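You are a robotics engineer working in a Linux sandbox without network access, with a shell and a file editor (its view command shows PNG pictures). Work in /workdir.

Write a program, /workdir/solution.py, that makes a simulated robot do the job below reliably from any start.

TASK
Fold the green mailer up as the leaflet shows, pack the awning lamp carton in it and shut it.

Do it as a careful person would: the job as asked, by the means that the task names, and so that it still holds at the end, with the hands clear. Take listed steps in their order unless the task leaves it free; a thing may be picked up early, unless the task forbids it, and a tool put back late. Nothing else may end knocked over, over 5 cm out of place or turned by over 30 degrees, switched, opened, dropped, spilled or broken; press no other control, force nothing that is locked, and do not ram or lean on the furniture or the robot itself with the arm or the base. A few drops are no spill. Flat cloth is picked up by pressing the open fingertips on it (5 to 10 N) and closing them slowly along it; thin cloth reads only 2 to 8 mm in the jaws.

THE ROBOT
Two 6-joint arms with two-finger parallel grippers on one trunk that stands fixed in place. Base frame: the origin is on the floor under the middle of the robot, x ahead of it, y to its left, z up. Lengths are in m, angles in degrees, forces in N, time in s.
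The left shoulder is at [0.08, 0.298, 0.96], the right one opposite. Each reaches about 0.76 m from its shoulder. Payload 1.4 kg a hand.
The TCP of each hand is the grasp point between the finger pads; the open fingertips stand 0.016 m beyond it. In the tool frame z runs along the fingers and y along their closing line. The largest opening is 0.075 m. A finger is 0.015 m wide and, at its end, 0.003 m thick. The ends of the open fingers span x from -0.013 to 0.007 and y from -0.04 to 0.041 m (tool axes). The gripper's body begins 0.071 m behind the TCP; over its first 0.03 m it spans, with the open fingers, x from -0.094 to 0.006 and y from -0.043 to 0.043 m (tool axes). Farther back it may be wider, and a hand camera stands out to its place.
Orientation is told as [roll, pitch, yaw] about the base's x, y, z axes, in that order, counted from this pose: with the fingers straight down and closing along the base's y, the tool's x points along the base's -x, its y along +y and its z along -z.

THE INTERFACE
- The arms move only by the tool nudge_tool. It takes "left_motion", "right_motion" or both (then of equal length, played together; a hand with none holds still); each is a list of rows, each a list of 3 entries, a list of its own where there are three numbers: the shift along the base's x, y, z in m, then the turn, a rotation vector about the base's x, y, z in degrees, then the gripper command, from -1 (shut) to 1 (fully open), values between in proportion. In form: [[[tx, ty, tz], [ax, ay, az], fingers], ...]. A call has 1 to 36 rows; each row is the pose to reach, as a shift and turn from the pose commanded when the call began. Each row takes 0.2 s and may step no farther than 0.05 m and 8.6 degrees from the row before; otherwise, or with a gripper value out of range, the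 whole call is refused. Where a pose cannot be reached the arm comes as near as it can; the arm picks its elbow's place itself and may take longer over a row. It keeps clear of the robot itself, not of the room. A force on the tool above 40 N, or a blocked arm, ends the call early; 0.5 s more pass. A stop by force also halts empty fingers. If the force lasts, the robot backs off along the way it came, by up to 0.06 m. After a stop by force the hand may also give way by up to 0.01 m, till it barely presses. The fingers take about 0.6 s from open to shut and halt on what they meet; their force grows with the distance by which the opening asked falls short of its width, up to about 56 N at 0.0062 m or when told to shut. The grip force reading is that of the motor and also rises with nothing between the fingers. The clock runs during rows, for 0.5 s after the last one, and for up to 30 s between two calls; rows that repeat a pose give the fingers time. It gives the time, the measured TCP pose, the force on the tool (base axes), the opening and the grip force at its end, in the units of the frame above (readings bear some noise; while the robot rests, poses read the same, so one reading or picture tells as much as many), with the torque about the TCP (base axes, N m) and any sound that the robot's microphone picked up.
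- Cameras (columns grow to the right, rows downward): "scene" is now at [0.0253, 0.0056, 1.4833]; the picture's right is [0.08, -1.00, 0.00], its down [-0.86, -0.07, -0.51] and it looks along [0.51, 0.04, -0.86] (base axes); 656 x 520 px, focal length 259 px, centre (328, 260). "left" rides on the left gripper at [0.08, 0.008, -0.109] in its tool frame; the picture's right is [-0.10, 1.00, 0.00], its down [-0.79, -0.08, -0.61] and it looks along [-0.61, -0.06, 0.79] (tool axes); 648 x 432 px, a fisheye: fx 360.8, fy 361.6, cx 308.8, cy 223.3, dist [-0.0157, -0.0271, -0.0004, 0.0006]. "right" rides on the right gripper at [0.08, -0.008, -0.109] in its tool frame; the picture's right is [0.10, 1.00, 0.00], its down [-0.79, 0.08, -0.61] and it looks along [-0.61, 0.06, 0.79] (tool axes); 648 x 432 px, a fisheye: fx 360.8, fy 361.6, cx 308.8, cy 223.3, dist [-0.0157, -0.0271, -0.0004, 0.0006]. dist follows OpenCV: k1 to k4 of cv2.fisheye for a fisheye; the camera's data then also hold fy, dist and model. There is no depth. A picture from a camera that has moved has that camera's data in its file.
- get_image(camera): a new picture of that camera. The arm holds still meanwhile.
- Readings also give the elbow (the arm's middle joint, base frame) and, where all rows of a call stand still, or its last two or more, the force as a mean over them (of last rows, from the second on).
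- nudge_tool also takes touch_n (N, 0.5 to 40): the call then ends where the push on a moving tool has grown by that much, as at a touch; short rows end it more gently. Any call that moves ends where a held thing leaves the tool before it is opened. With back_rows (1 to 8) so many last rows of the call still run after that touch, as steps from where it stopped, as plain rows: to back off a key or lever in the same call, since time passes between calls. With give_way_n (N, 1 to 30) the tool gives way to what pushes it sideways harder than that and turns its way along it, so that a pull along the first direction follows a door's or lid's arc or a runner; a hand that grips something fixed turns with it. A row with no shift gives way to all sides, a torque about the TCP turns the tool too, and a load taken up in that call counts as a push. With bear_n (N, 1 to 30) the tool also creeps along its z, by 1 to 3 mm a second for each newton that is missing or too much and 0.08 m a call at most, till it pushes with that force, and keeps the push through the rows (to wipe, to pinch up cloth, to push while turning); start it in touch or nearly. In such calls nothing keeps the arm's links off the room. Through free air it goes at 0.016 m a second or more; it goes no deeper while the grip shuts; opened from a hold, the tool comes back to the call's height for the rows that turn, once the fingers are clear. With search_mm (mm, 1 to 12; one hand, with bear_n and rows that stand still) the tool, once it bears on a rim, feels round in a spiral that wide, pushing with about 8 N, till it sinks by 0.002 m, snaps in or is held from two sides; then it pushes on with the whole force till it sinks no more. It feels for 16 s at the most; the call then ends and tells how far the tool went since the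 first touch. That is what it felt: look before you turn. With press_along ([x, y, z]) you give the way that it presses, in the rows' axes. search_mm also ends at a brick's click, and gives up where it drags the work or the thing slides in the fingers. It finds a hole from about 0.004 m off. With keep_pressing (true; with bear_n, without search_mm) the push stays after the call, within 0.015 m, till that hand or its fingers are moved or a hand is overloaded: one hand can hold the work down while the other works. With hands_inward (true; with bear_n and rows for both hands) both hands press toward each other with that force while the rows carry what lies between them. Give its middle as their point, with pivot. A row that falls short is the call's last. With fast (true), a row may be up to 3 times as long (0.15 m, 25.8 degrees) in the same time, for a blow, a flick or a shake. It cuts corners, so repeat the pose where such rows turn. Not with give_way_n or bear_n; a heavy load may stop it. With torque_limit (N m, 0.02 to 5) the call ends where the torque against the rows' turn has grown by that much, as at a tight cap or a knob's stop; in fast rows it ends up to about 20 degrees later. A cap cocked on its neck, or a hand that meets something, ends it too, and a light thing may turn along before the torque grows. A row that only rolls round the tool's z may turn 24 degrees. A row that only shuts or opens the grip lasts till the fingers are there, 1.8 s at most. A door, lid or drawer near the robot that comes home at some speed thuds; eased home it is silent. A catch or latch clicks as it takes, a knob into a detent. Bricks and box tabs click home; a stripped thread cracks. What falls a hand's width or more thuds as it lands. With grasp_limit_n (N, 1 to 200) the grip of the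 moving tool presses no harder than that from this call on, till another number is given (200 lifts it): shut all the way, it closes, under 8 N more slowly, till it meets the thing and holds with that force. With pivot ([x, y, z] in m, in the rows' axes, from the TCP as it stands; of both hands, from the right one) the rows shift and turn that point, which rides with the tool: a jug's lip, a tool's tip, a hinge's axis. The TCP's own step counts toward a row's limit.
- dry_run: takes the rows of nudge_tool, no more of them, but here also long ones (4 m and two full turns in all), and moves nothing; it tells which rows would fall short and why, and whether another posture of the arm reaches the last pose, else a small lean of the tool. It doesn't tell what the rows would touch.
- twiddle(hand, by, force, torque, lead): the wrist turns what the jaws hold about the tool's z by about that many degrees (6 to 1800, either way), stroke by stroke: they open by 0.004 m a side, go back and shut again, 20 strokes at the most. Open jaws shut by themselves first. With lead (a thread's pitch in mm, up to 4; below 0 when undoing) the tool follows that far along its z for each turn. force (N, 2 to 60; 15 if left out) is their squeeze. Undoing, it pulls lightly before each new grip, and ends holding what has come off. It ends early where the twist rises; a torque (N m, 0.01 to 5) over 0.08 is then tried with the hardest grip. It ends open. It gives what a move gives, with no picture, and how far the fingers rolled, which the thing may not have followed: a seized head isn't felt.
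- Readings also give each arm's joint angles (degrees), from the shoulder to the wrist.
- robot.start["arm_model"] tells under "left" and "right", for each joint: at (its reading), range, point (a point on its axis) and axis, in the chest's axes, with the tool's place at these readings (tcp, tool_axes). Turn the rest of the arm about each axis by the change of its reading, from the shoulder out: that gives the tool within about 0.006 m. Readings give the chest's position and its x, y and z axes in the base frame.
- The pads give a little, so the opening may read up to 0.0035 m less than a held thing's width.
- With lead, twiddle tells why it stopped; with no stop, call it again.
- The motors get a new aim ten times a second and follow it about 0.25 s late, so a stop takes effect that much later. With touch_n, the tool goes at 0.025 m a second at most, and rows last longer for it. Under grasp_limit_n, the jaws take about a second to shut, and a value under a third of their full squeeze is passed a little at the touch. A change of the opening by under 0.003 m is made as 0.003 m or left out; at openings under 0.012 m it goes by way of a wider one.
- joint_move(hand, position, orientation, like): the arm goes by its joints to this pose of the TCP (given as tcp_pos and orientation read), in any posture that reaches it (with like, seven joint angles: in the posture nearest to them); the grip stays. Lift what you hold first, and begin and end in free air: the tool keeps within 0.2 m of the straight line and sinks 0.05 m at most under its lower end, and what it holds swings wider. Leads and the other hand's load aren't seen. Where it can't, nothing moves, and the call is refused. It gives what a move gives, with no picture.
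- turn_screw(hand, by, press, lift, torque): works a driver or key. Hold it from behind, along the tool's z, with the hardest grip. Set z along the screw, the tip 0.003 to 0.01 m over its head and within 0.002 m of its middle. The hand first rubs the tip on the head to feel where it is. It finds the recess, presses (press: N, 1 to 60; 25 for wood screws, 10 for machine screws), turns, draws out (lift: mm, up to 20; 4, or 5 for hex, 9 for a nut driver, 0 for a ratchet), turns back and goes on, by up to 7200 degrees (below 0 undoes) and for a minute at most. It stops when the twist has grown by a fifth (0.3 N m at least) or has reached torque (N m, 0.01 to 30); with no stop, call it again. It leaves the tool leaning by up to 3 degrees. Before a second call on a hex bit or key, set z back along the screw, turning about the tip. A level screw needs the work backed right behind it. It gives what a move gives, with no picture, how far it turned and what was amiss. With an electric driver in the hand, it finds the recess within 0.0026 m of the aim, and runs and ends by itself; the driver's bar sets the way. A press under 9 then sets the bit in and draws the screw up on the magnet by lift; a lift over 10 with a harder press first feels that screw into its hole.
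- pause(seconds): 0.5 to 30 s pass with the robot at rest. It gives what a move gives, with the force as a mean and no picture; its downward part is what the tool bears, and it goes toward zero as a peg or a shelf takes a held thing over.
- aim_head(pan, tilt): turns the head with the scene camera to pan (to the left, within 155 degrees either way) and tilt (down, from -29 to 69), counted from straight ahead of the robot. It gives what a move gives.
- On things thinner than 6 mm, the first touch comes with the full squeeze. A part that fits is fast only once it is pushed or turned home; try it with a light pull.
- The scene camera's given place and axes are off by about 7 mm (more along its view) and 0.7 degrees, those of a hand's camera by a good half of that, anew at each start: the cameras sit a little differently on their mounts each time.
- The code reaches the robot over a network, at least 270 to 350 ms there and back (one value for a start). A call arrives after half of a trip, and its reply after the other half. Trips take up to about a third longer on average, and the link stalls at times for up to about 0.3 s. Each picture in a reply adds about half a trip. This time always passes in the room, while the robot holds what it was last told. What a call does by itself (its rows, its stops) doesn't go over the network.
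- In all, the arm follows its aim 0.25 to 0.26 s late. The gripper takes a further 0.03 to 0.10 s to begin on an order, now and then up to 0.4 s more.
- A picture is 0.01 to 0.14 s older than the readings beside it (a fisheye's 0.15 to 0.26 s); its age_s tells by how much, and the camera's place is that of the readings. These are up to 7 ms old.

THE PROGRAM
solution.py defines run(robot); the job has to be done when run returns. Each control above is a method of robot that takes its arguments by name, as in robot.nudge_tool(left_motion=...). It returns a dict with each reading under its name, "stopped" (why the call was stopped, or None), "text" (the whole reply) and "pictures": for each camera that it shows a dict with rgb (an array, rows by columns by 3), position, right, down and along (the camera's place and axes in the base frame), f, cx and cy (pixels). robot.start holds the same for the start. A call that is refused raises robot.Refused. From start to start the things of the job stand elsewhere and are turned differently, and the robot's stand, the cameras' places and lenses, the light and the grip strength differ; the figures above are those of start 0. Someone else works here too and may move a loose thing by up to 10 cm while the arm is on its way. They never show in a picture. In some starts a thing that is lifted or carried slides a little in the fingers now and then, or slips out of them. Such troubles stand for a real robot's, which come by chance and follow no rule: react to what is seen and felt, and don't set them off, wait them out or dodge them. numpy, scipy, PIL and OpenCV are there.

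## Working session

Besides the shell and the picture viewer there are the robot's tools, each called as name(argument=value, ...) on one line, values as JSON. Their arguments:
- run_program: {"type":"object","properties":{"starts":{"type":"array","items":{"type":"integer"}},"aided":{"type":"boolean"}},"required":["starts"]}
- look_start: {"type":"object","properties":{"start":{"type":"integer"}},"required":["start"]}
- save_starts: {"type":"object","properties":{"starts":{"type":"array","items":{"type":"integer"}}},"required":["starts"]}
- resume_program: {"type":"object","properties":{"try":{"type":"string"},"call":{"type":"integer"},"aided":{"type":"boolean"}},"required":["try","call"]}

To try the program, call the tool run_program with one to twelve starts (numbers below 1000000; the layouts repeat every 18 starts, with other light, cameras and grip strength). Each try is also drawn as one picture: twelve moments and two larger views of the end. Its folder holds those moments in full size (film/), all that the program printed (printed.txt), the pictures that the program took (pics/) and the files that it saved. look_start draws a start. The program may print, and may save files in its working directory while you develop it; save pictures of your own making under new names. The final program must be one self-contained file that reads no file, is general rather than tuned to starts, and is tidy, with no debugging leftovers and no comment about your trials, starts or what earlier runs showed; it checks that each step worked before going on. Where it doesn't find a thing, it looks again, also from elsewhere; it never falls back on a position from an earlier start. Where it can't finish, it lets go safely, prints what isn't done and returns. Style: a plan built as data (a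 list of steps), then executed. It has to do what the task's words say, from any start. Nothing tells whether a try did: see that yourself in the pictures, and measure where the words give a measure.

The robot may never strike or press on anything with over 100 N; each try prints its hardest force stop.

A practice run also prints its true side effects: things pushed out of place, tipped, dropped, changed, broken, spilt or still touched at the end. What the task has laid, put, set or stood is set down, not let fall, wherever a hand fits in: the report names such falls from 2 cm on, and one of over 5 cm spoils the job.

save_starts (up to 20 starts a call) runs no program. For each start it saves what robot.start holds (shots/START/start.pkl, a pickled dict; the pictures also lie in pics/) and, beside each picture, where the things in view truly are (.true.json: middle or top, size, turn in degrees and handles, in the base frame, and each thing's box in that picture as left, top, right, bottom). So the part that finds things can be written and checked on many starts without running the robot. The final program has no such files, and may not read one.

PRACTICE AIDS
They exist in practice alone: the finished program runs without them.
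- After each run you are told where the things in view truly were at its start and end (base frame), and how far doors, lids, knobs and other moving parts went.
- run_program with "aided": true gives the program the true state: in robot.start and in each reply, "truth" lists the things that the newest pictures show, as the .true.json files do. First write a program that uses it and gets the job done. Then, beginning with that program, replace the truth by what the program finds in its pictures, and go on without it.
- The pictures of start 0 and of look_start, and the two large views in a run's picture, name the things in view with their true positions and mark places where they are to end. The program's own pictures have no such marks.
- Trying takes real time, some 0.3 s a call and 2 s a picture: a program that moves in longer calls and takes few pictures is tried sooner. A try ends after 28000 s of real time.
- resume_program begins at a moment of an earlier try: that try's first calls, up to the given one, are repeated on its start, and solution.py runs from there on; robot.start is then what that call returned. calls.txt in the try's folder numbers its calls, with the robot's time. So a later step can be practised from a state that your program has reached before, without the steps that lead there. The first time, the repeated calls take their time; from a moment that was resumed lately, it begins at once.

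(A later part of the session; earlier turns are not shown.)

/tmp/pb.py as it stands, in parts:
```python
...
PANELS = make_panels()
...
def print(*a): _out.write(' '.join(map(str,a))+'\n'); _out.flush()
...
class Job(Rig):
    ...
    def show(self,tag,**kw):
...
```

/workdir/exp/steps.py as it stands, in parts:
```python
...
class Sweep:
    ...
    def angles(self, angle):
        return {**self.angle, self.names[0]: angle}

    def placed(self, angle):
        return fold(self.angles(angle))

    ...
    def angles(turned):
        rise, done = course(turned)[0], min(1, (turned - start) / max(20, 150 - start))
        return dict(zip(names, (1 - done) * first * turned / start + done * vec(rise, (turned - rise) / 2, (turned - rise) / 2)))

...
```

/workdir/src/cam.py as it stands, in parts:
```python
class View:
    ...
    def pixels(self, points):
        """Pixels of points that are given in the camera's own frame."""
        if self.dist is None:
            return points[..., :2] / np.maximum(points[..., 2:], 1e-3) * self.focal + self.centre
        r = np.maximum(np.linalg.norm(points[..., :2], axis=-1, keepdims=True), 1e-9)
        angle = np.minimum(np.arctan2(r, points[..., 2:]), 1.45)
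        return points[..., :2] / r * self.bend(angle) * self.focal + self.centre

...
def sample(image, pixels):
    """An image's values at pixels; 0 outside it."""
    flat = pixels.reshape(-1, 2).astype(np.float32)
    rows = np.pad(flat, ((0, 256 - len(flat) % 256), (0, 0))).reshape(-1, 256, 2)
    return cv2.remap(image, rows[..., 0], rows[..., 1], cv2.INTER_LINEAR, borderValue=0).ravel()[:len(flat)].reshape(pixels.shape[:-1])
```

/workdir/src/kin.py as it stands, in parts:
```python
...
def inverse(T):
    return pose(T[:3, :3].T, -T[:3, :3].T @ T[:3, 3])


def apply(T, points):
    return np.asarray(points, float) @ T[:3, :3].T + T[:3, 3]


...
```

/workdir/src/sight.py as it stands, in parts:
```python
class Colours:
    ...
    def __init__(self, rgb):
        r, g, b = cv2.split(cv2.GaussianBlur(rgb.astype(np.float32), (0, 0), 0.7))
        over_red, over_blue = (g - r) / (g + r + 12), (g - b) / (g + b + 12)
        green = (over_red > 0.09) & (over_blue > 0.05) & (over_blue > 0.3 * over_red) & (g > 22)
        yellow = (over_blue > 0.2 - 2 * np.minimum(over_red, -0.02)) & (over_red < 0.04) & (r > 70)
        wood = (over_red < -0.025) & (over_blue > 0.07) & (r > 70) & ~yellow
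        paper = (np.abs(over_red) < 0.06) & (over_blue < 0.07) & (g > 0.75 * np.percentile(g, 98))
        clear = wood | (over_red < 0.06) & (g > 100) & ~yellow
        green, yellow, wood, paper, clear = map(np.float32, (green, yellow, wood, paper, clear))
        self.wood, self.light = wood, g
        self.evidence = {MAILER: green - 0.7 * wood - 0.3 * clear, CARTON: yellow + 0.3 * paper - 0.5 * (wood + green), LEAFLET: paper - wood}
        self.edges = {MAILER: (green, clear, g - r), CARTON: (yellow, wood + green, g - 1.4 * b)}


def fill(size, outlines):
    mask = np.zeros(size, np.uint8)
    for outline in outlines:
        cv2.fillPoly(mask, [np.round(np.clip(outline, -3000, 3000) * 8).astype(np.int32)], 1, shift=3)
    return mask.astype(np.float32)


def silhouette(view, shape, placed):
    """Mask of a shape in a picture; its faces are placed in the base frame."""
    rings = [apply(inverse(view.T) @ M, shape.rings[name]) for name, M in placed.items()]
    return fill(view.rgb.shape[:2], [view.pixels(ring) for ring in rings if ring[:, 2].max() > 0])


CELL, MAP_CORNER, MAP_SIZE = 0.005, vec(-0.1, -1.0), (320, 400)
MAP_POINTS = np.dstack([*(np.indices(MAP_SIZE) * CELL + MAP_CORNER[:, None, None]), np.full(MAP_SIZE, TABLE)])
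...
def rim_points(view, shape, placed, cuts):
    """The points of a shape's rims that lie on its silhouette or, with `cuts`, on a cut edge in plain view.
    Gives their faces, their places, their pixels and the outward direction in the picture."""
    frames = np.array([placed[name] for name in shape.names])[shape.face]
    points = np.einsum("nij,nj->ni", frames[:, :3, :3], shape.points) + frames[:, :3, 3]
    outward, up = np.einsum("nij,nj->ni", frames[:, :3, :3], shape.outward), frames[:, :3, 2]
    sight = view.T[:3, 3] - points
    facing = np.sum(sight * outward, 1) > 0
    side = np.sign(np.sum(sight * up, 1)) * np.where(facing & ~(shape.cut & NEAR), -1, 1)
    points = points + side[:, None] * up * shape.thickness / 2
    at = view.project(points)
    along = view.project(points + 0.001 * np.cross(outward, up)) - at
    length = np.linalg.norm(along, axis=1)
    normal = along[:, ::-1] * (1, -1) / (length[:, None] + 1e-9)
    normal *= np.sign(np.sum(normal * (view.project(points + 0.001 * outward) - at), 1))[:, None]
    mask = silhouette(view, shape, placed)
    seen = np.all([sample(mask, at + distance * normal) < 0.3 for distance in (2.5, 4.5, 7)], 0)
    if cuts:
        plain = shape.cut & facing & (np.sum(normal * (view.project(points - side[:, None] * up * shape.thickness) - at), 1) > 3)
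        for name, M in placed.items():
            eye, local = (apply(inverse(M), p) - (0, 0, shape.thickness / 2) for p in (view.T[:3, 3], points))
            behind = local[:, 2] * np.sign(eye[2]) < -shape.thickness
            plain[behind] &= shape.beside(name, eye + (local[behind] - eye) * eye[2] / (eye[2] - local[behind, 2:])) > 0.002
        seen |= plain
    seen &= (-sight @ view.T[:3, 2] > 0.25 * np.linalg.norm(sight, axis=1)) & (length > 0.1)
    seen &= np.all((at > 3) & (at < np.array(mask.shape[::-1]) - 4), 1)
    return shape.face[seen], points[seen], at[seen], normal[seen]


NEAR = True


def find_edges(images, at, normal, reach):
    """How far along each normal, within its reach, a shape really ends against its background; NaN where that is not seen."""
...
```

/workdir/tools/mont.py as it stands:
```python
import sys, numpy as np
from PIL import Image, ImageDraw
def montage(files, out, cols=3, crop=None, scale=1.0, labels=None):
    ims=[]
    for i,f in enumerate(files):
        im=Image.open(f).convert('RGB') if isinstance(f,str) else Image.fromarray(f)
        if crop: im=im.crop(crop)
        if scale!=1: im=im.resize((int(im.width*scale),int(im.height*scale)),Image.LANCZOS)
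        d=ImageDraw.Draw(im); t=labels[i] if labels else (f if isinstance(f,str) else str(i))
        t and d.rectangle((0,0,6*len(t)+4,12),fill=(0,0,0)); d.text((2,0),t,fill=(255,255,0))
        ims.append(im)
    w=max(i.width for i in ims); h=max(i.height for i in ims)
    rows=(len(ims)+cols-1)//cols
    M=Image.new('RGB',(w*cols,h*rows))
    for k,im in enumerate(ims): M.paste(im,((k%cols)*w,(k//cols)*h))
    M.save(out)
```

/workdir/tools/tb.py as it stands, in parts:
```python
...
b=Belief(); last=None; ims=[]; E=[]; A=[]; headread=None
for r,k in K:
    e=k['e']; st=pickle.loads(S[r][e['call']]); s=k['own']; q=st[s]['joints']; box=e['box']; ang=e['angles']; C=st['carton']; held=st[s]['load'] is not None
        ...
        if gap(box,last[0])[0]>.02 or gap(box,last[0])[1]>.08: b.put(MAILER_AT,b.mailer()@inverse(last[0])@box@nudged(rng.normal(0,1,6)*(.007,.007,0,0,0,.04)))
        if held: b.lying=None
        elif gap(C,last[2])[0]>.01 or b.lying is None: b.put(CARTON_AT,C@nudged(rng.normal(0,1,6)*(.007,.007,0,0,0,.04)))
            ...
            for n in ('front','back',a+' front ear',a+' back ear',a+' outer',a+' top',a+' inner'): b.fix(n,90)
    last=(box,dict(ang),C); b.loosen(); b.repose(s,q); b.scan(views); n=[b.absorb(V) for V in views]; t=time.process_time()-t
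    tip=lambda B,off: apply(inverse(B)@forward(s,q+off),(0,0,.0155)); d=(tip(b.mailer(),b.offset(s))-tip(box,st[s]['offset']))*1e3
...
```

View /workdir/out/m.png

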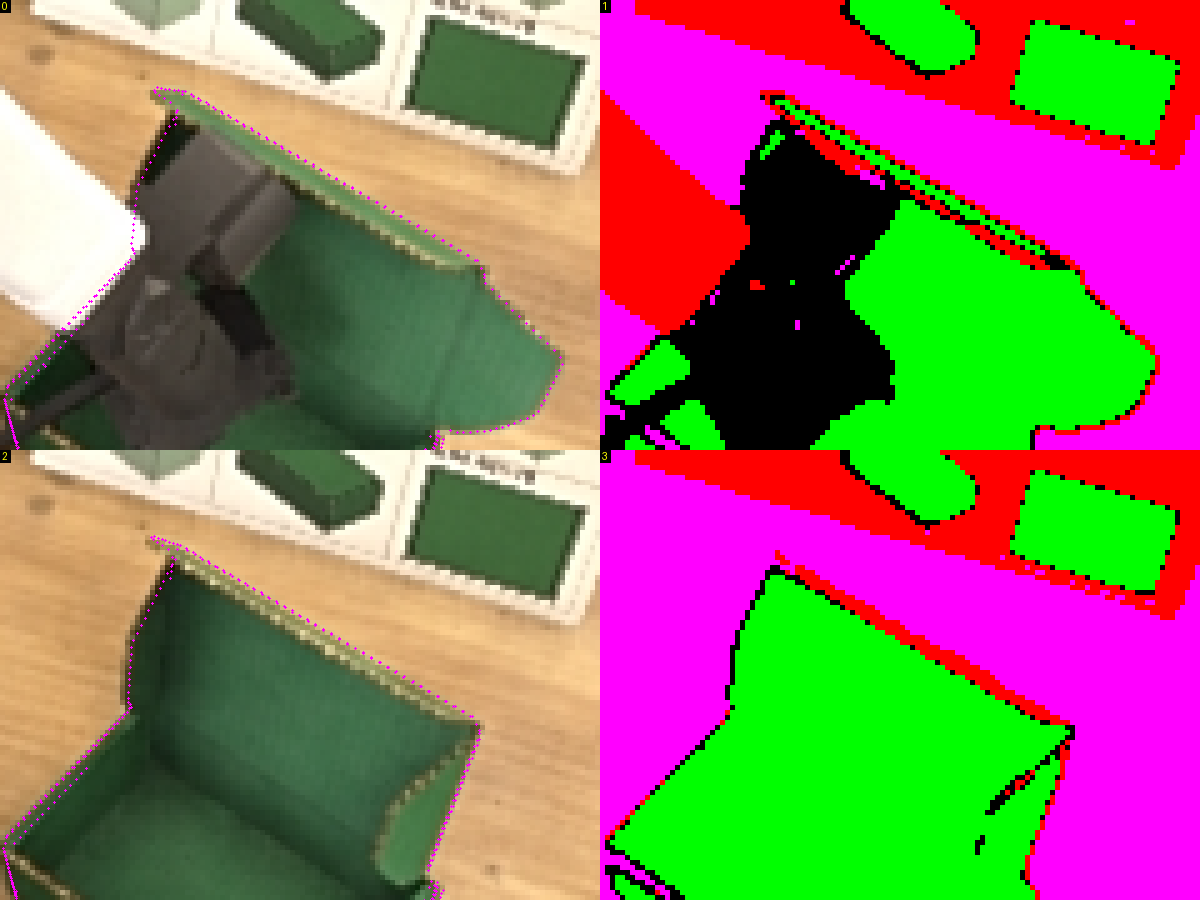

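```bash
cd /workdir; python3 - <<'E'
p='/workdir/src/sight.py'; s=open(p).read()
s=s.replace('''        green = (over_red > 0.09) & (over_blue > 0.05) & (over_blue > 0.3 * over_red) & (g > 22)
        yellow = (over_blue > 0.2 - 2 * np.minimum(over_red, -0.02)) & (over_red < 0.04) & (r > 70)
''','''        yellow = (over_blue > 0.2 - 2 * np.minimum(over_red, -0.02)) & (over_red < 0.04) & (r > 70)
        olive = (over_red > -0.02) & (over_blue > 0.11) & (over_red <= 0.09) & ~yellow & (g > 60)
        green = olive | (over_red > 0.09) & (over_blue > 0.05) & (over_blue > 0.3 * over_red) & (g > 22)
''').replace("clear = wood | (over_red < 0.06) & (g > 100) & ~yellow","clear = wood | (over_red < 0.06) & (g > 100) & ~yellow & ~olive")
open(p,'w').write(s)
p='/workdir/tools/tb.py'; s=open(p).read()
s=s.replace("if held: b.lying=None","held|=e['call']>402 and r[:3]=='041'\n        if held: b.lying=None")
open(p,'w').write(s)
E
python3 tools/tb.py | cut -c1-130| sed -n '7,10p;18,30p'; for s in 1 2 3; do python3 tools/tb.py q=1 seed=$s; done;  python3 tools/tb.py q=1 seed=1 near=0
```

```text
205 l [329, 220] box [-4.1  0.3] 0.1 tip [ 2.   1.3 -1.7] [ 0.1 -1.8]  0.1s
218 l [381, 290] box [-3.9  0.5] 0.2 tip [1.1 0.8 1.8] [-0.3 -1.2] LFE92+8 0.2s
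229 l [362, 134] box [-4.2  0.8] 0.3 tip [ 3.1 -0.6  1.6] [-0.8 -0.4] LFE92+8 0.2s
243 r [376, 168] box [-3.5 -0.4] 0.4 tip [ 1.  -1.4 -0.6] [-1.7 -0.4] front89-20 LFE92+7 0.2s
346 r [331, 134] box [-4.4  0.7] -0.2 tip [-1.9  2.5 -2.7] [-0.3  3.9] LI86+4 RT86+4 0.1s
357 r [386, 37] box [-4.1  0.1] 0.1 tip [-6.  -0.1 -1.7] [-2.3  1.5] lid-9+7 flap54-36 LI86+4 RT86+4 0.2s
372 r [390, 68] box [-3.7  0.9] 0.0 tip [-5.6 -0.5 -4.2] [0.3 3. ] lid-8+6 flap48-28 LI86+4 LW103+4 RT86+4 0.2s
378 r [426, 121] box [-3.7  0.9] 0.1 tip [-1.7  0.3 -6.1] [0.3 3.1] lid-8+6 flap48-27 LI86+4 LW103+4 RT86+4 0.1s
386 r [360, 119] box [-3.6  1. ] 0.2 tip [-1.5  1.7 -1.5]  lid-8+6 flap48-27 LI86+4 LW103+4 RT86+4 RW103+17 0.1s
394 r [422, 316] box [-3.7  1.4] 0.1 tip [-0.6  3.3  1.2] [0.6 1.3] lid-8+6 flap48-26 LI86+4 LW103+4 RT86+4 RW103+18 0.1s
402 r [231, 40] box [-3.5  1.8] 0.3 tip [-2.1  1.8 -1.6]  lid-8+6 flap48-26 LI86+4 LW103+4 RT86+4 RW103+18 0.1s
412 l [364, 80] box [-3.5  1.4] 0.1 tip [ 1.8  0.3 -9.3]  lid-8+7 flap48-26 LI86+4 LW103+5 RT86+4 RW103+18 0.1s
420 r [310, 163] box [-4.   1.7] -0.0 tip [-5.4 -0.3 -0.6]  LI86+4 LW103+5 RT86+4 RW103+18 0.2s
tip rms [2.4 1.4 2.6] angles rms {'front': 4.0, 'back': 0.7, 'lid': 3.4, 'flap': 14.7, 'LFE': 3.1, 'LBE': 0.4, 'LO': 0.5, 'LT': 3.
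tip rms [2.4 1.4 2.7] angles rms {'front': 4.1, 'back': 0.7, 'lid': 3.4, 'flap': 14.7, 'LFE': 1.2, 'LBE': 0.4, 'LO': 0.5, 'LT': 3.3, 'LI': 3.7, 'LW': 2.5, 'RFE': 1.1, 'RBE': 0.6, 'RO': 0.5, 'RT': 4.7, 'RI': 4.4, 'RW': 9.1} head [  0.4   5.4  -6.   -5.8 -10.8 -11.9]
tip rms [2.4 1.4 2.7] angles rms {'front': 3.9, 'back': 0.7, 'lid': 3.4, 'flap': 14.7, 'LFE': 2.0, 'LBE': 0.4, 'LO': 0.5, 'LT': 3.3, 'LI': 3.7, 'LW': 2.7, 'RFE': 2.0, 'RBE': 0.6, 'RO': 0.5, 'RT': 4.7, 'RI': 4.4, 'RW': 7.9} head [  0.3   5.5  -6.1  -5.7 -10.4 -11.4]
tip rms [2.5 1.4 2.8] angles rms {'front': 9.7, 'back': 0.7, 'lid': 3.4, 'flap': 14.7, 'LFE': 1.6, 'LBE': 0.4, 'LO': 0.4, 'LT': 3.3, 'LI': 3.7, 'LW': 2.5, 'RFE': 0.9, 'RBE': 0.5, 'RO': 0.5, 'RT': 4.7, 'RI': 4.4, 'RW': 7.8} head [  0.3   5.5  -6.   -5.8 -10.7 -11.8]
tip rms [2.1 1.3 2.7] angles rms {'front': 5.5, 'back': 0.7, 'lid': 3.8, 'flap': 14.3, 'LFE': 2.2, 'LBE': 1.9, 'LO': 0.4, 'LT': 3.3, 'LI': 3.6, 'LW': 4.8, 'RFE': 0.9, 'RBE': 1.6, 'RO': 0.8, 'RT': 4.7, 'RI': 4.5, 'RW': 9.8} head [  0.1   5.5  -6.6  -4.8 -11.4 -13.6]
```

```bash
cd /workdir; python3 - <<'E'
p='/workdir/src/belief.py'; s=open(p).read()
s=s.replace('''            scores = -2e-6 * np.abs(trials - angles[name])
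''','''            scores = -cv2.contourArea(np.float32(PANELS[name][3])) * np.minimum(np.abs(trials - angles[name]) / 60, 0.25)
''')
open(p,'w').write(s)
E
python3 tools/tb.py | cut -c1-130| sed -n '7,10p;18,29p'; for s in 1 2 3; do python3 tools/tb.py q=1 seed=$s | cut -c1-250; done
```

```text
205 l [333, 219] box [-4.2  0.4] 0.1 tip [ 2.   1.3 -1.9] [-0.  -1.7]  0.2s
218 l [378, 290] box [-3.9  0.4] 0.2 tip [1.1 0.8 1.8] [-0.3 -1.2] LFE92+8 0.3s
229 l [361, 133] box [-4.2  0.8] 0.3 tip [ 3.1 -0.6  1.6] [-0.8 -0.5] LFE92+8 0.3s
243 r [378, 168] box [-3.5 -0.4] 0.4 tip [ 1.  -1.4 -0.5] [-1.7 -0.4] front89-20 LFE92+7 0.3s
346 r [332, 134] box [-4.5  0.7] -0.2 tip [-1.9  2.5 -2.7] [-0.6  4.3] LI86+4 RT86+4 0.1s
357 r [383, 37] box [-4.2  0.1] 0.0 tip [-6.1  0.2 -1.3] [-2.4  1.6] lid-9+7 flap54-36 LI86+4 RT86+4 0.2s
372 r [389, 71] box [-3.6  1. ] 0.0 tip [-5.5  0.4 -1. ] [0.9 3.4] lid-8+6 flap48-28 LI86+4 LW103+4 RT86+4 0.2s
378 r [428, 121] box [-3.6  1. ] 0.1 tip [-1.6  0.3 -6.1] [0.4 3.3] lid-8+6 flap48-27 LI86+4 LW103+4 RT86+4 0.1s
386 r [360, 119] box [-3.5  1.2] 0.2 tip [-1.4  1.7 -1.3]  lid-8+6 flap48-27 LI86+4 LW103+4 RT86+4 RW103+17 0.1s
394 r [421, 316] box [-3.6  1.5] 0.1 tip [-0.6  3.3  1.2] [0.8 1.4] lid-8+6 flap48-26 LI86+4 LW103+4 RT86+4 RW103+18 0.1s
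402 r [231, 41] box [-3.4  1.9] 0.3 tip [-2.1  1.7 -1.6]  lid-8+6 flap48-26 LI86+4 LW103+4 RT86+4 RW103+18 0.1s
412 l [365, 80] box [-3.4  1.5] 0.1 tip [ 1.8  0.2 -9.4]  lid-8+7 flap48-26 LI86+4 LW103+5 RT86+4 RW103+17 0.1s
420 r [301, 164] box [-3.9  2. ] -0.0 tip [-5.4 -0.3 -0.6]  LI86+4 LW103+5 RT86+4 RW103+18 0.2s
tip rms [2.4 1.4 2.5] angles rms {'front': 4.0, 'back': 0.7, 'lid': 3.4, 'flap': 14.7, 'LFE': 3.1, 'LBE': 0.4, 'LO': 0.5, 'LT': 3.
tip rms [2.4 1.4 2.7] angles rms {'front': 1.0, 'back': 0.7, 'lid': 3.4, 'flap': 14.7, 'LFE': 1.2, 'LBE': 0.4, 'LO': 0.5, 'LT': 3.3, 'LI': 3.7, 'LW': 2.4, 'RFE': 0.9, 'RBE': 0.6, 'RO': 0.5, 'RT': 4.7, 'RI': 4.4, 'RW': 9.1} head [  0.3   5.5  -6.   -5
tip rms [2.3 1.4 2.7] angles rms {'front': 9.4, 'back': 0.7, 'lid': 3.4, 'flap': 14.8, 'LFE': 2.9, 'LBE': 0.4, 'LO': 0.5, 'LT': 3.3, 'LI': 3.7, 'LW': 2.6, 'RFE': 2.8, 'RBE': 0.6, 'RO': 0.6, 'RT': 4.7, 'RI': 4.4, 'RW': 7.9} head [  0.6   4.1  -5.8  -7
tip rms [2.4 1.4 2.7] angles rms {'front': 6.7, 'back': 0.7, 'lid': 3.4, 'flap': 14.7, 'LFE': 1.2, 'LBE': 0.4, 'LO': 0.4, 'LT': 3.3, 'LI': 3.7, 'LW': 2.5, 'RFE': 0.6, 'RBE': 0.6, 'RO': 0.5, 'RT': 4.7, 'RI': 4.4, 'RW': 7.8} head [  0.3   5.5  -5.9  -5
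```

```bash
cd /workdir; python3 - <<'E'
p='/workdir/src/sight.py'; s=open(p).read()
s=s.replace('''def silhouette(view, shape, placed):
    """Mask of a shape in a picture; its faces are placed in the base frame."""
    rings = [apply(inverse(view.T) @ M, shape.rings[name]) for name, M in placed.items()]
    return fill(view.rgb.shape[:2], [view.pixels(ring) for ring in rings if ring[:, 2].max() > 0])
''','''def outlines_in(view, shape, placed):
    """The outlines of a shape's faces in a picture; the faces are placed in the base frame."""
    rings = [apply(inverse(view.T) @ M, shape.rings[name]) for name, M in placed.items()]
    return [np.float32(view.pixels(ring)) for ring in rings if ring[:, 2].max() > 0]


def silhouette(view, shape, placed):
    return fill(view.rgb.shape[:2], outlines_in(view, shape, placed))


def slivers(view, shape, placed):
    """Mask around the faces that are seen too nearly edge-on for their colour to show."""
    thin = [ring for ring in outlines_in(view, shape, placed) if cv2.contourArea(ring) < 3.2 * cv2.arcLength(ring, True)]
    return cv2.dilate(fill(view.rgb.shape[:2], thin * (shape.thickness > 0)), np.ones((5, 5)))
''').replace('''    seen &= np.all((at > 3) & (at < np.array(mask.shape[::-1]) - 4), 1)
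''','''    seen &= np.all((at > 3) & (at < np.array(mask.shape[::-1]) - 4), 1) & (sample(slivers(view, shape, placed), at) < 0.5)
''').replace("~(shape.cut & NEAR)","~shape.cut").replace("NEAR = True\n\n\n","")
open(p,'w').write(s)
E
python3 tools/tb.py show=357,412,243,394| cut -c1-130| sed -n '7,10p;18,29p'; for s in 1 2 3; do python3 tools/tb.py q=1 seed=$s | cut -c1-250; done
```

```text
205 l [238, 219] box [-5.5  2.5] -0.3 tip [ 3.1  1.6 -2.2] [-0.4 -0.6]  0.2s
218 l [301, 180] box [-5.3  1.2] 0.3 tip [2.2 1.4 1.3] [-1.1  0.5] LFE92+8 0.3s
229 l [273, 129] box [-5.3  1.2] 0.3 tip [3.1 0.1 1. ] [-1.8  1. ] LFE92+8 0.2s
243 r [248, 166] box [-5.  -0.6] 0.7 tip [ 0.2 -1.4 -0. ] [-2.6  1.2] front89-10 LFE92+8 0.2s
346 r [103, 115] box [-4.7  0.7] -0.1 tip [-1.4  3.3 -3.3] [-1.1  3.3] LI86+4 0.1s
357 r [139, 42] box [-1.1 -2.1] 1.0 tip [-3.2 -4.5 -0.2] [-2.9  1. ] lid-9+7 flap54-41 LI86+4 0.2s
372 r [106, 66] box [-7.9 -1.2] 1.2 tip [ 1.   1.4 -4.7] [0.  2.4] lid-8+6 flap48-31 LI86+4 RW103+5 0.2s
378 r [140, 121] box [-8.2 -0.9] 0.8 tip [ 0.9  2.  -6. ] [0.1 2.5] lid-8+6 flap48-31 LI86+4 RW103+5 0.1s
386 r [74, 110] box [-7.1 -0.4] 0.3 tip [-3.3  1.8 -1.6]  lid-8+6 flap48-30 LI86+4 RW103+19 0.1s
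394 r [138, 315] box [-5.7 -0.4] 0.6 tip [-1.6  1.9  1.3] [0.7 0.5] lid-8+6 flap48-29 LI86+4 RW103+19 0.2s
402 r [0, 31] box [-5.1  1. ] 0.8 tip [-4.   5.1  4.7]  lid-8+6 flap48-29 LI86+4 RW103+19 0.1s
412 l [47, 74] box [ 5.8 -0.7] 0.6 tip [ 10.1 -10.9 -15. ]  lid-8+6 flap48-14 LI86+4 RW103+17 0.1s
420 r [55, 161] box [-5.   3.1] 0.3 tip [-3.3  0.2 -0.2]  flap80+9 LI86+4 RW103+17 0.2s
tip rms [2.8 2.9 3.6] angles rms {'front': 2.4, 'back': 0.7, 'lid': 3.3, 'flap': 15.7, 'LFE': 3.2, 'LBE': 0.4, 'LO': 0.6, 'LT': 3.
tip rms [3.1 2.8 4. ] angles rms {'front': 1.0, 'back': 0.7, 'lid': 3.3, 'flap': 15.5, 'LFE': 2.5, 'LBE': 0.5, 'LO': 0.6, 'LT': 3.3, 'LI': 3.7, 'LW': 6.6, 'RFE': 0.9, 'RBE': 0.6, 'RO': 0.7, 'RT': 4.7, 'RI': 4.4, 'RW': 9.7} head [  3.    2.2  -7.7  -9
tip rms [2.5 2.7 4.1] angles rms {'front': 4.8, 'back': 0.7, 'lid': 3.3, 'flap': 15.6, 'LFE': 3.5, 'LBE': 0.4, 'LO': 0.6, 'LT': 3.3, 'LI': 3.7, 'LW': 3.6, 'RFE': 2.0, 'RBE': 0.6, 'RO': 0.7, 'RT': 4.7, 'RI': 4.4, 'RW': 8.9} head [  2.6   2.3  -7.4  -9
tip rms [2.7 3.  3.4] angles rms {'front': 6.7, 'back': 0.7, 'lid': 3.3, 'flap': 15.6, 'LFE': 1.6, 'LBE': 0.4, 'LO': 0.6, 'LT': 3.3, 'LI': 3.7, 'LW': 0.7, 'RFE': 1.0, 'RBE': 0.6, 'RO': 0.7, 'RT': 4.7, 'RI': 4.5, 'RW': 8.1} head [  2.1   2.4  -6.8  -8
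```

```bash
cd /workdir; python3 - <<'E'
p='/workdir/src/sight.py'; s=open(p).read()
a=s.index('def outlines_in'); b=s.index('CELL, MAP_CORNER')
s=s[:a]+'''def silhouette(view, shape, placed):
    """Mask of a shape in a picture; its faces are placed in the base frame."""
    rings = [apply(inverse(view.T) @ M, shape.rings[name]) for name, M in placed.items()]
    return fill(view.rgb.shape[:2], [view.pixels(ring) for ring in rings if ring[:, 2].max() > 0])


'''+s[b:]
s=s.replace(" & (sample(slivers(view, shape, placed), at) < 0.5)","")
open(p,'w').write(s)
E
cat > /tmp/z.py <<'E'
import sys; sys.argv=['x','q=1']
src=open('/workdir/tools/tb.py').read()
src=src.replace("b.scan(views); n=[b.absorb(V) for V in views];","""pr=lambda t_: e['call'] in (357,412) and print(t_,[round(b.angles()[n_]) for n_ in ('lid','flap','right wing')],np.degrees(np.sqrt(np.diag(b.P)[[CREASE_AT['lid'],CREASE_AT['flap']]]))); pr('pred'); b.scan(views); pr('scan'); dbg(); b.absorb(views[0]); pr('scene'); b.absorb(views[1]); pr('hand');""")
src=src.replace("for r,k in K:","""def dbg():
    if e['call'] in (357,412):
        V=views[0]; b2=copy.deepcopy(b)
        for n_ in ('lid','flap','right wing'): b2.x[CREASE_AT[n_]]=np.radians(ang[n_])
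        b2.set_camera(V); f,_,px,nr=rim_points(V,MAILER,next(b2.things())[1],False); o=find_edges(V.colours.edges[MAILER],px,nr,np.full(len(px),8.))
        for k_ in set(f):
            if MAILER.names[k_] in('lid','flap','left wing','right wing'): print('   ',MAILER.names[k_],o[f==k_][::2])
for r,k in K:""")
exec(src)
E
python3 /tmp/z.py | cut -c1-200
```

```text
pred [-1, 53, 0] [ 0.3 10.2]
scan [-1, 17, 0] [ 0.3 10.2]
    lid [1.4 2.  1.9 1.7 1.6 1.6 1.6 1.5 1.4 1.4 1.4 1.3 1.2 1.2 1.3 1.2 1.2 1.2 1.2 1.2 2.  nan]
    flap [-1.2  nan  nan  nan  nan  1.4  1.1  1.   1.   1.1  1.1  1.1  1.1  1.1  1.1  1.2  1.2  1.2  1.3  1.3  1.4  1.4  1.4  1.5  1.7]
    left wing [nan nan nan nan nan nan nan nan nan 0.2 0.2]
    right wing [-1.2 -1.1 -1.1 -1.2 -1.  -1.1 -1.  -1.  -0.2 -0.1 -0.  -0.1  1.8  1.7  1.4  1.6  1.5  1.8]
scene [-1, 19, 0] [0.3 1.3]
hand [-1, 18, 0] [0.3 1.3]
pred [-2, 22, 121] [0.3 3.1]
scan [-2, 22, 121] [0.3 3.1]
    lid [-0.1 -0.2 -0.2 -0.1 -0.1 -0.  -0.1 -0.  -0.   0.1  0.3 -0.   0.3 -0.1  0.7  0.7 -3.4  0.7  0.5  0.3  0.4  0.3 -2.8 -0.5  0.   0.4  0.3  0.3  0.5 -3.5  0.8  nan  nan  1.   2. ]
    flap [ nan  nan  nan  nan  nan  nan  nan  0.5  0.7  0.5  0.2  0.1  0.2  0.3 -0.2 -3.1 -3.2  0.1  0.3  0.3  0.4  0.6  0.5  0.6  0.1]
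    left wing [1.1 1.3 1.4 1.2 1.2 1.6 1.7 1.3 1.2 0.9 0.8]
    right wing [-0.3  0.  -0.1 -0.3 -0.4 -0.4 -0.5 -0.5 -0.6 -0.5 -0.5 -0.4]
scene [-2, 22, 121] [0.3 1.4]
hand [-2, 22, 121] [0.3 1.4]
tip rms [2.4 1.4 2.5] angles rms {'front': 4.0, 'back': 0.7, 'lid': 3.4, 'flap': 14.7, 'LFE': 3.1, 'LBE': 0.4, 'LO': 0.5, 'LT': 3.3, 'LI': 3.7, 'LW': 2.3, 'RFE': 0.8, 'RBE': 0.6, 'RO': 0.5, 'RT': 4.7,
```

```bash
cd /workdir; python3 - <<'E'
p='/workdir/src/belief.py'; s=open(p).read()
s=s.replace('''        for name, angle in self.angles().items():
            self.doubt(CREASE_AT[name], np.radians(2 if abs(angle) > 4 and name not in self.fixed else 0.1))
''','''        angles = self.angles()
        for name, k in CREASE_AT.items():
            loose = name not in self.fixed and abs(angles["back" if name == "lid" else name]) > 4
            self.doubt(k, np.radians(2.5 if loose else 0.2))
''')
open(p,'w').write(s)
E
python3 tools/tb.py | cut -c1-130| sed -n '18,29p'; for s in 1 2; do python3 tools/tb.py q=1 seed=$s init=0 | cut -c1-250; done; python3 tools/tb.py init=0 | head -4
```

```text
346 r [330, 134] box [-4.8  1. ] -0.1 tip [-1.9  2.4 -2.4] [-0.9  4.9] LI86+4 RT86+4 0.2s
357 r [452, 119] box [-4.4  0.7] 0.4 tip [-3.5  0.1 -0.1] [-2.4  2.8] flap54-12 LI86+4 RT86+4 0.3s
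372 r [429, 70] box [-3.9  2.1] 0.4 tip [-2.5 -0.7 -3. ] [0.3 4.3] flap48-6 LI86+4 RT86+4 RW103+5 0.3s
378 r [460, 121] box [-3.9  2. ] 0.4 tip [ 0.7 -0.6 -6. ] [0.2 4.3] flap48-7 LI86+4 RT86+4 RW103+6 0.2s
386 r [398, 123] box [-3.9  2.3] 0.4 tip [-0.8  1.2 -1.1]  flap48-7 LI86+4 RT86+4 0.2s
394 r [461, 316] box [-3.9  2.5] 0.4 tip [0.1 2.1 1.2] [0.7 2. ] flap48-7 LI86+4 RT86+4 0.3s
402 r [231, 48] box [-3.8  2.4] 0.4 tip [-0.8  2.4 -0.5]  flap48-7 LI86+4 RT86+4 0.2s
412 l [399, 129] box [-3.8  2.8] 0.5 tip [ 0.5  0.6 -6.2]  flap48-7 LI86+4 RT86+4 0.2s
420 r [302, 163] box [-4.5  2.6] 0.1 tip [-5.5 -0.4 -0.6]  LI86+4 RT86+4 0.3s
tip rms [1.8 1.4 2.3] angles rms {'front': 4.1, 'back': 0.8, 'lid': 1.1, 'flap': 4.1, 'LFE': 3.0, 'LBE': 0.5, 'LO': 0.4, 'LT': 3.3
tip rms [1.9 1.4 2.1] angles rms {'front': 1.1, 'back': 0.8, 'lid': 1.1, 'flap': 4.1, 'LFE': 1.3, 'LBE': 0.5, 'LO': 0.4, 'LT': 3.3, 'LI': 3.7, 'LW': 1.0, 'RFE': 0.9, 'RBE': 0.6, 'RO': 0.5, 'RT': 4.7, 'RI': 4.4, 'RW': 5.2} head [  3.    7.4  -6.2  -3.
tip rms [1.8 1.4 2.1] angles rms {'front': 9.4, 'back': 0.7, 'lid': 1.0, 'flap': 4.1, 'LFE': 2.9, 'LBE': 0.4, 'LO': 0.4, 'LT': 3.3, 'LI': 3.7, 'LW': 1.3, 'RFE': 2.9, 'RBE': 0.6, 'RO': 0.5, 'RT': 4.7, 'RI': 4.4, 'RW': 2.4} head [  3.1   6.2  -6.1  -5.
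125 r [378, 157] box [ 1.7 -2.5] 0.1 tip [-0.9  1.1  1.8] [ 2.6 -6.1]  0.3s
131 l [377, 150] box [-4.1  1. ] 0.7 tip [ 0.4  0.4 -0. ] [-0.1  0.9]  0.2s
157 l [397, 134] box [-2.   2.1] 0.1 tip [ 2.3 -0.7  1.8] [1.6 1.2]  0.3s
166 r [324, 245] box [-3.   0.5] 0.4 tip [-0.3  0.9  1.7] [ 1.2 -0.4]  0.3s
```

```bash
cd /workdir; grep -l "out of reach" runs/*/log.txt runs/*/printed.txt runs/*/calls.txt 2>/dev/null | head -20 | tr '\n' ' '; echo; grep -h -o "out of reach[^(]*(" runs/*/log.txt | sed 's/[0-9]\+/N/g' | sort | uniq -c; f=$(grep -l "out of reach" runs/0[2-4]*/log.txt | head -2); for x in $f; do n=$(grep "out of reach" $x | head -1 | awk '{print $2}'); grep "out of reach" $x | head -1 | cut -c1-110; sed -n "${n}p" $(dirname $x)/calls.txt | cut -c1-200; done; grep -n "out of reach\|left the tool\|click" sim/*.py | cut -c1-260; grep -h "^\[" runs/027_start25/log.txt | grep -v "stage\|landed\|caught\|tilted\|holds\|started\|swept\|pinched" | cut -c1-150 | head -18
```

```text
runs/006_start22/log.txt runs/008_start13/log.txt runs/008_start14/log.txt runs/012_start22/log.txt runs/012_start4/log.txt runs/013_start7/log.txt runs/014_start3/log.txt runs/016_start2/log.txt runs/016_start4/log.txt runs/016_start40/log.txt runs/018_start3/log.txt runs/019_start13/log.txt runs/019_start14/log.txt runs/023_start9/log.txt runs/025_start25/log.txt 
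     47 out of reach, approached as far as the arm can: row N (
   TEXT 8 left hand out of reach, approached as far as the arm can: row 12 (row 12: the arm would meet the rob
8 14.7 s nudge_tool
   TEXT 93 left hand out of reach, approached as far as the arm can: row 3 (row 3: the arm would meet the othe
93 179.8 s nudge_tool
sim/world.py:24:        P=self.P=dict(k=rng.uniform(.8,1.3),mu_f=rng.uniform(.48,.62),mu_c=rng.uniform(.42,.5),neg=-175,limit=175,sett=rng.uniform(.58,.6),offs=1.0,imp=10,noslip=3,click=12,mass=0.48); P.update(par)
sim/world.py:87:            if not self.latched[s] and abs(a[0]-90)<self.P['click'] and abs(a.sum()-270)<self.P['click']*.7: self.latched[s]=True; m.jnt_stiffness[self.jid[ii]]=8; self.sound.append('click, click'); self.note(s+' click')
sim/world.py:121:            if room<-0.003: return Q,f'{s}: out of reach {np.degrees(Q[s]).round()}'
sim/world.py:159:        if short: text=''.join(f"{s} hand out of reach, approached as far as the arm can: rows {', '.join(map(str,short))} ({reason})\n" for s in M)
[7] narrowed 12s @347,200,-88 l[-209,1,3]w59 LI=3
[10] pried 18s @347,199,-87 l[-213,0,75]w75 LT=-0 LI=10
[17] dragged 30s @352,176,-89 l[-219,0,36]w2 
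[19] let go 33s @352,169,-89 l[-265,1,57]w50 LT=1 LI=14
[25] narrowed 44s @352,169,-89 l[-135,93,1]w61 
[28] pried 50s @352,170,-89 l[-138,92,70]w75 LBE=15
[34] narrowed 61s @354,168,-89 l[135,94,2]w61 
[37] pried 66s @354,169,-89 l[142,94,81]w75 RBE=15
[43] narrowed 76s @353,166,-89 l[208,0,1]w60 RI=3
[46] pried 82s @353,168,-89 l[215,2,81]w75 RT=-0 RI=12
[64] left 118s @353,168,-89 l[-141,92,127]w0 r[31,48,2]w0 LBE=92
[82] left 155s @353,167,-89 l[-22,49,2]w0 r[142,93,126]w0 RBE=93
[95] stands 185s @353,167,-89 l[-107,56,50]w2 r[52,-34,1]w0 back=61
[98] let go 190s @355,167,-90 l[-105,63,121]w30 r[52,-34,1]w0 back=24
[104] stands 203s @355,167,-90 l[-107,37,36]w2 r[52,-34,1]w0 back=85
[108] let go 239s @358,167,-92 l[-105,48,123]w30 r[52,-34,1]w0 back=42
[116] dragged 256s @414,172,-90 l[-215,0,36]w2 
[118] let go 258s @414,163,-90 l[-272,7,57]w50 LT=1 LI=16
```

```bash
cd /workdir; cat sim/run.py | cut -c1-420; sed -n 60,68p sim/world.py | cut -c1-330; grep -h "^\[" runs/035_start25/log.txt runs/041_start25/log.txt | grep "left\|let go\|stands\|upright\|lowered" | sed 's/[lr]\[[^]]*\]w[0-9-]*//g' | cut -c1-110 | head -24
```

```text
"""usage: run.py prog.py start [k=v ...]"""
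import sys,time,os
sys.path[:0]=['/workdir/sim','/workdir/tools']
from world import *
from mont import montage
def trial(prog,start,out=None,extra={},**par):
    W=World(start,**par); out=out or f'/tmp/sim{start}'; os.makedirs(out,exist_ok=True); src=open(prog).read(); os.chdir(out)
    G={'SIM':W,**extra}; exec(compile(src,prog,'exec'),G); W.job=G['run'](W); return W,G
if __name__=='__main__':
    par={k:(v if k in('st','arm') else eval(v)) for k,v in (a.split('=',1) for a in sys.argv[3:])}; t=time.time(); par.setdefault('film',1); par.setdefault('blind',1); keep=par.pop('keep',20)
    if 'st' in par: par['angles']=json.load(open('/workdir/sim/states.json'))[str(par.pop('st'))]
    W,G=trial(os.path.abspath(sys.argv[1]),int(sys.argv[2]),**par)
    print(open('log.txt').read()); print('sim',round(W.d.time),'real',round(time.time()-t),{k:round(v,2) for k,v in W.P.items() if k in('k','mu_f','mu_c','sett')})
    if W.film: montage([f for _,f in W.film][-keep:],'/workdir/out/film.png',cols=4,labels=[l for l,_ in W.film][-keep:])
    if getattr(W,'cuts',None): montage(W.cuts[-35:],'/workdir/out/cut.png',cols=7,labels=['']*35)
        self.set=np.zeros(len(self.names)); self.latched={s:False for s in SIDES}
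        for n,a in angles.items(): i=self.names.index(n); d.qpos[self.qa[i]]=self.set[i]=np.radians(a); self.set[i]=np.radians(min(a,46)) if n=='back' else self.set[i]
        self.aq={s:m.joint(s+'J0').qposadr[0] for s in SIDES}; self.cmd={}; self.aim={}; self.goal={}; self.grip={}; self.limit={}; self.gpos={}; self.dq={}; self.wob={}; self.mount={}; self.camerr={}
        for k,s in enumerate(SIDES):
            self.dq[s]=np.radians(rng.normal(0,1,6)*[1,.7,.9,1.8,2.5,3])*P['offs']; self.wob[s]=rng.normal(0,1,(6,6))*np.radians(.25)*P['offs']
            self.cmd[s]=read_pose(self.start0,s); q=self.q0=solve(s,self.cmd[s])[0]; self.aim[s]=q.copy(); self.goal[s]=q.copy(); d.qpos[self.aq[s]:self.aq[s]+6]=q+self.off(s,q); d.qpos[self.aq[s]+6:self.aq[s]+8]=.0375
            self.grip[s]=self.gpos[s]=.075; self.limit[s]=56
            self.mount[s]=inverse(self.cmd[s])@View(self.start0['pictures'][s]).T; self.camerr[s]=pose(turn(rng.normal(0,.004,3)*P['offs']),rng.normal(0,.002,3)*P['offs'])
        self.camerr['scene']=pose(turn(rng.normal(0,.007,3)*P['offs']),rng.normal(0,.004,3)*P['offs']); self.head=list(self.start0['head pan, tilt']); self.sceneT=View(self.start0['pictures']['scene']).T
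[150] left 341s @421,163,-89   front=88
[176] left 387s @432,168,-84   RFE=93
[187] left 407s @432,169,-84   RFE=93 RBE=93 RO=47
[190] let go 412s @432,169,-84   LFE=-10
[214] left 452s @436,173,-84   LFE=92
[225] left 471s @436,173,-84   LFE=92 LBE=92 LO=48
[233] stands 486s @436,173,-84   back=92
[235] upright 488s @437,173,-84   front=92
[237] let go 491s @437,173,-84   front=89
[251] let go 518s @438,176,-84   LO=40 RW=-2
[265] let go 542s @441,173,-84   
[271] let go 550s @370,152,-71 tilt(21, 42)   back=84 RT=46 RI=117
[256] let go 526s @439,179,-86   
[274] let go 560s @441,173,-85   
[288] let go 579s @390,177,-67   
[315] left 634s @390,177,-67   LW=103
[332] let go 664s @368,140,-107   
[353] let go 698s @369,140,-107   back=89 lid=-9 flap=55
[364] left 728s @369,140,-107   RW=103
[390] left 777s @369,140,-107   
[406] left 801s @369,140,-107   
[415] lowered 824s @369,140,-107   back=91 lid=44 flap=80
```

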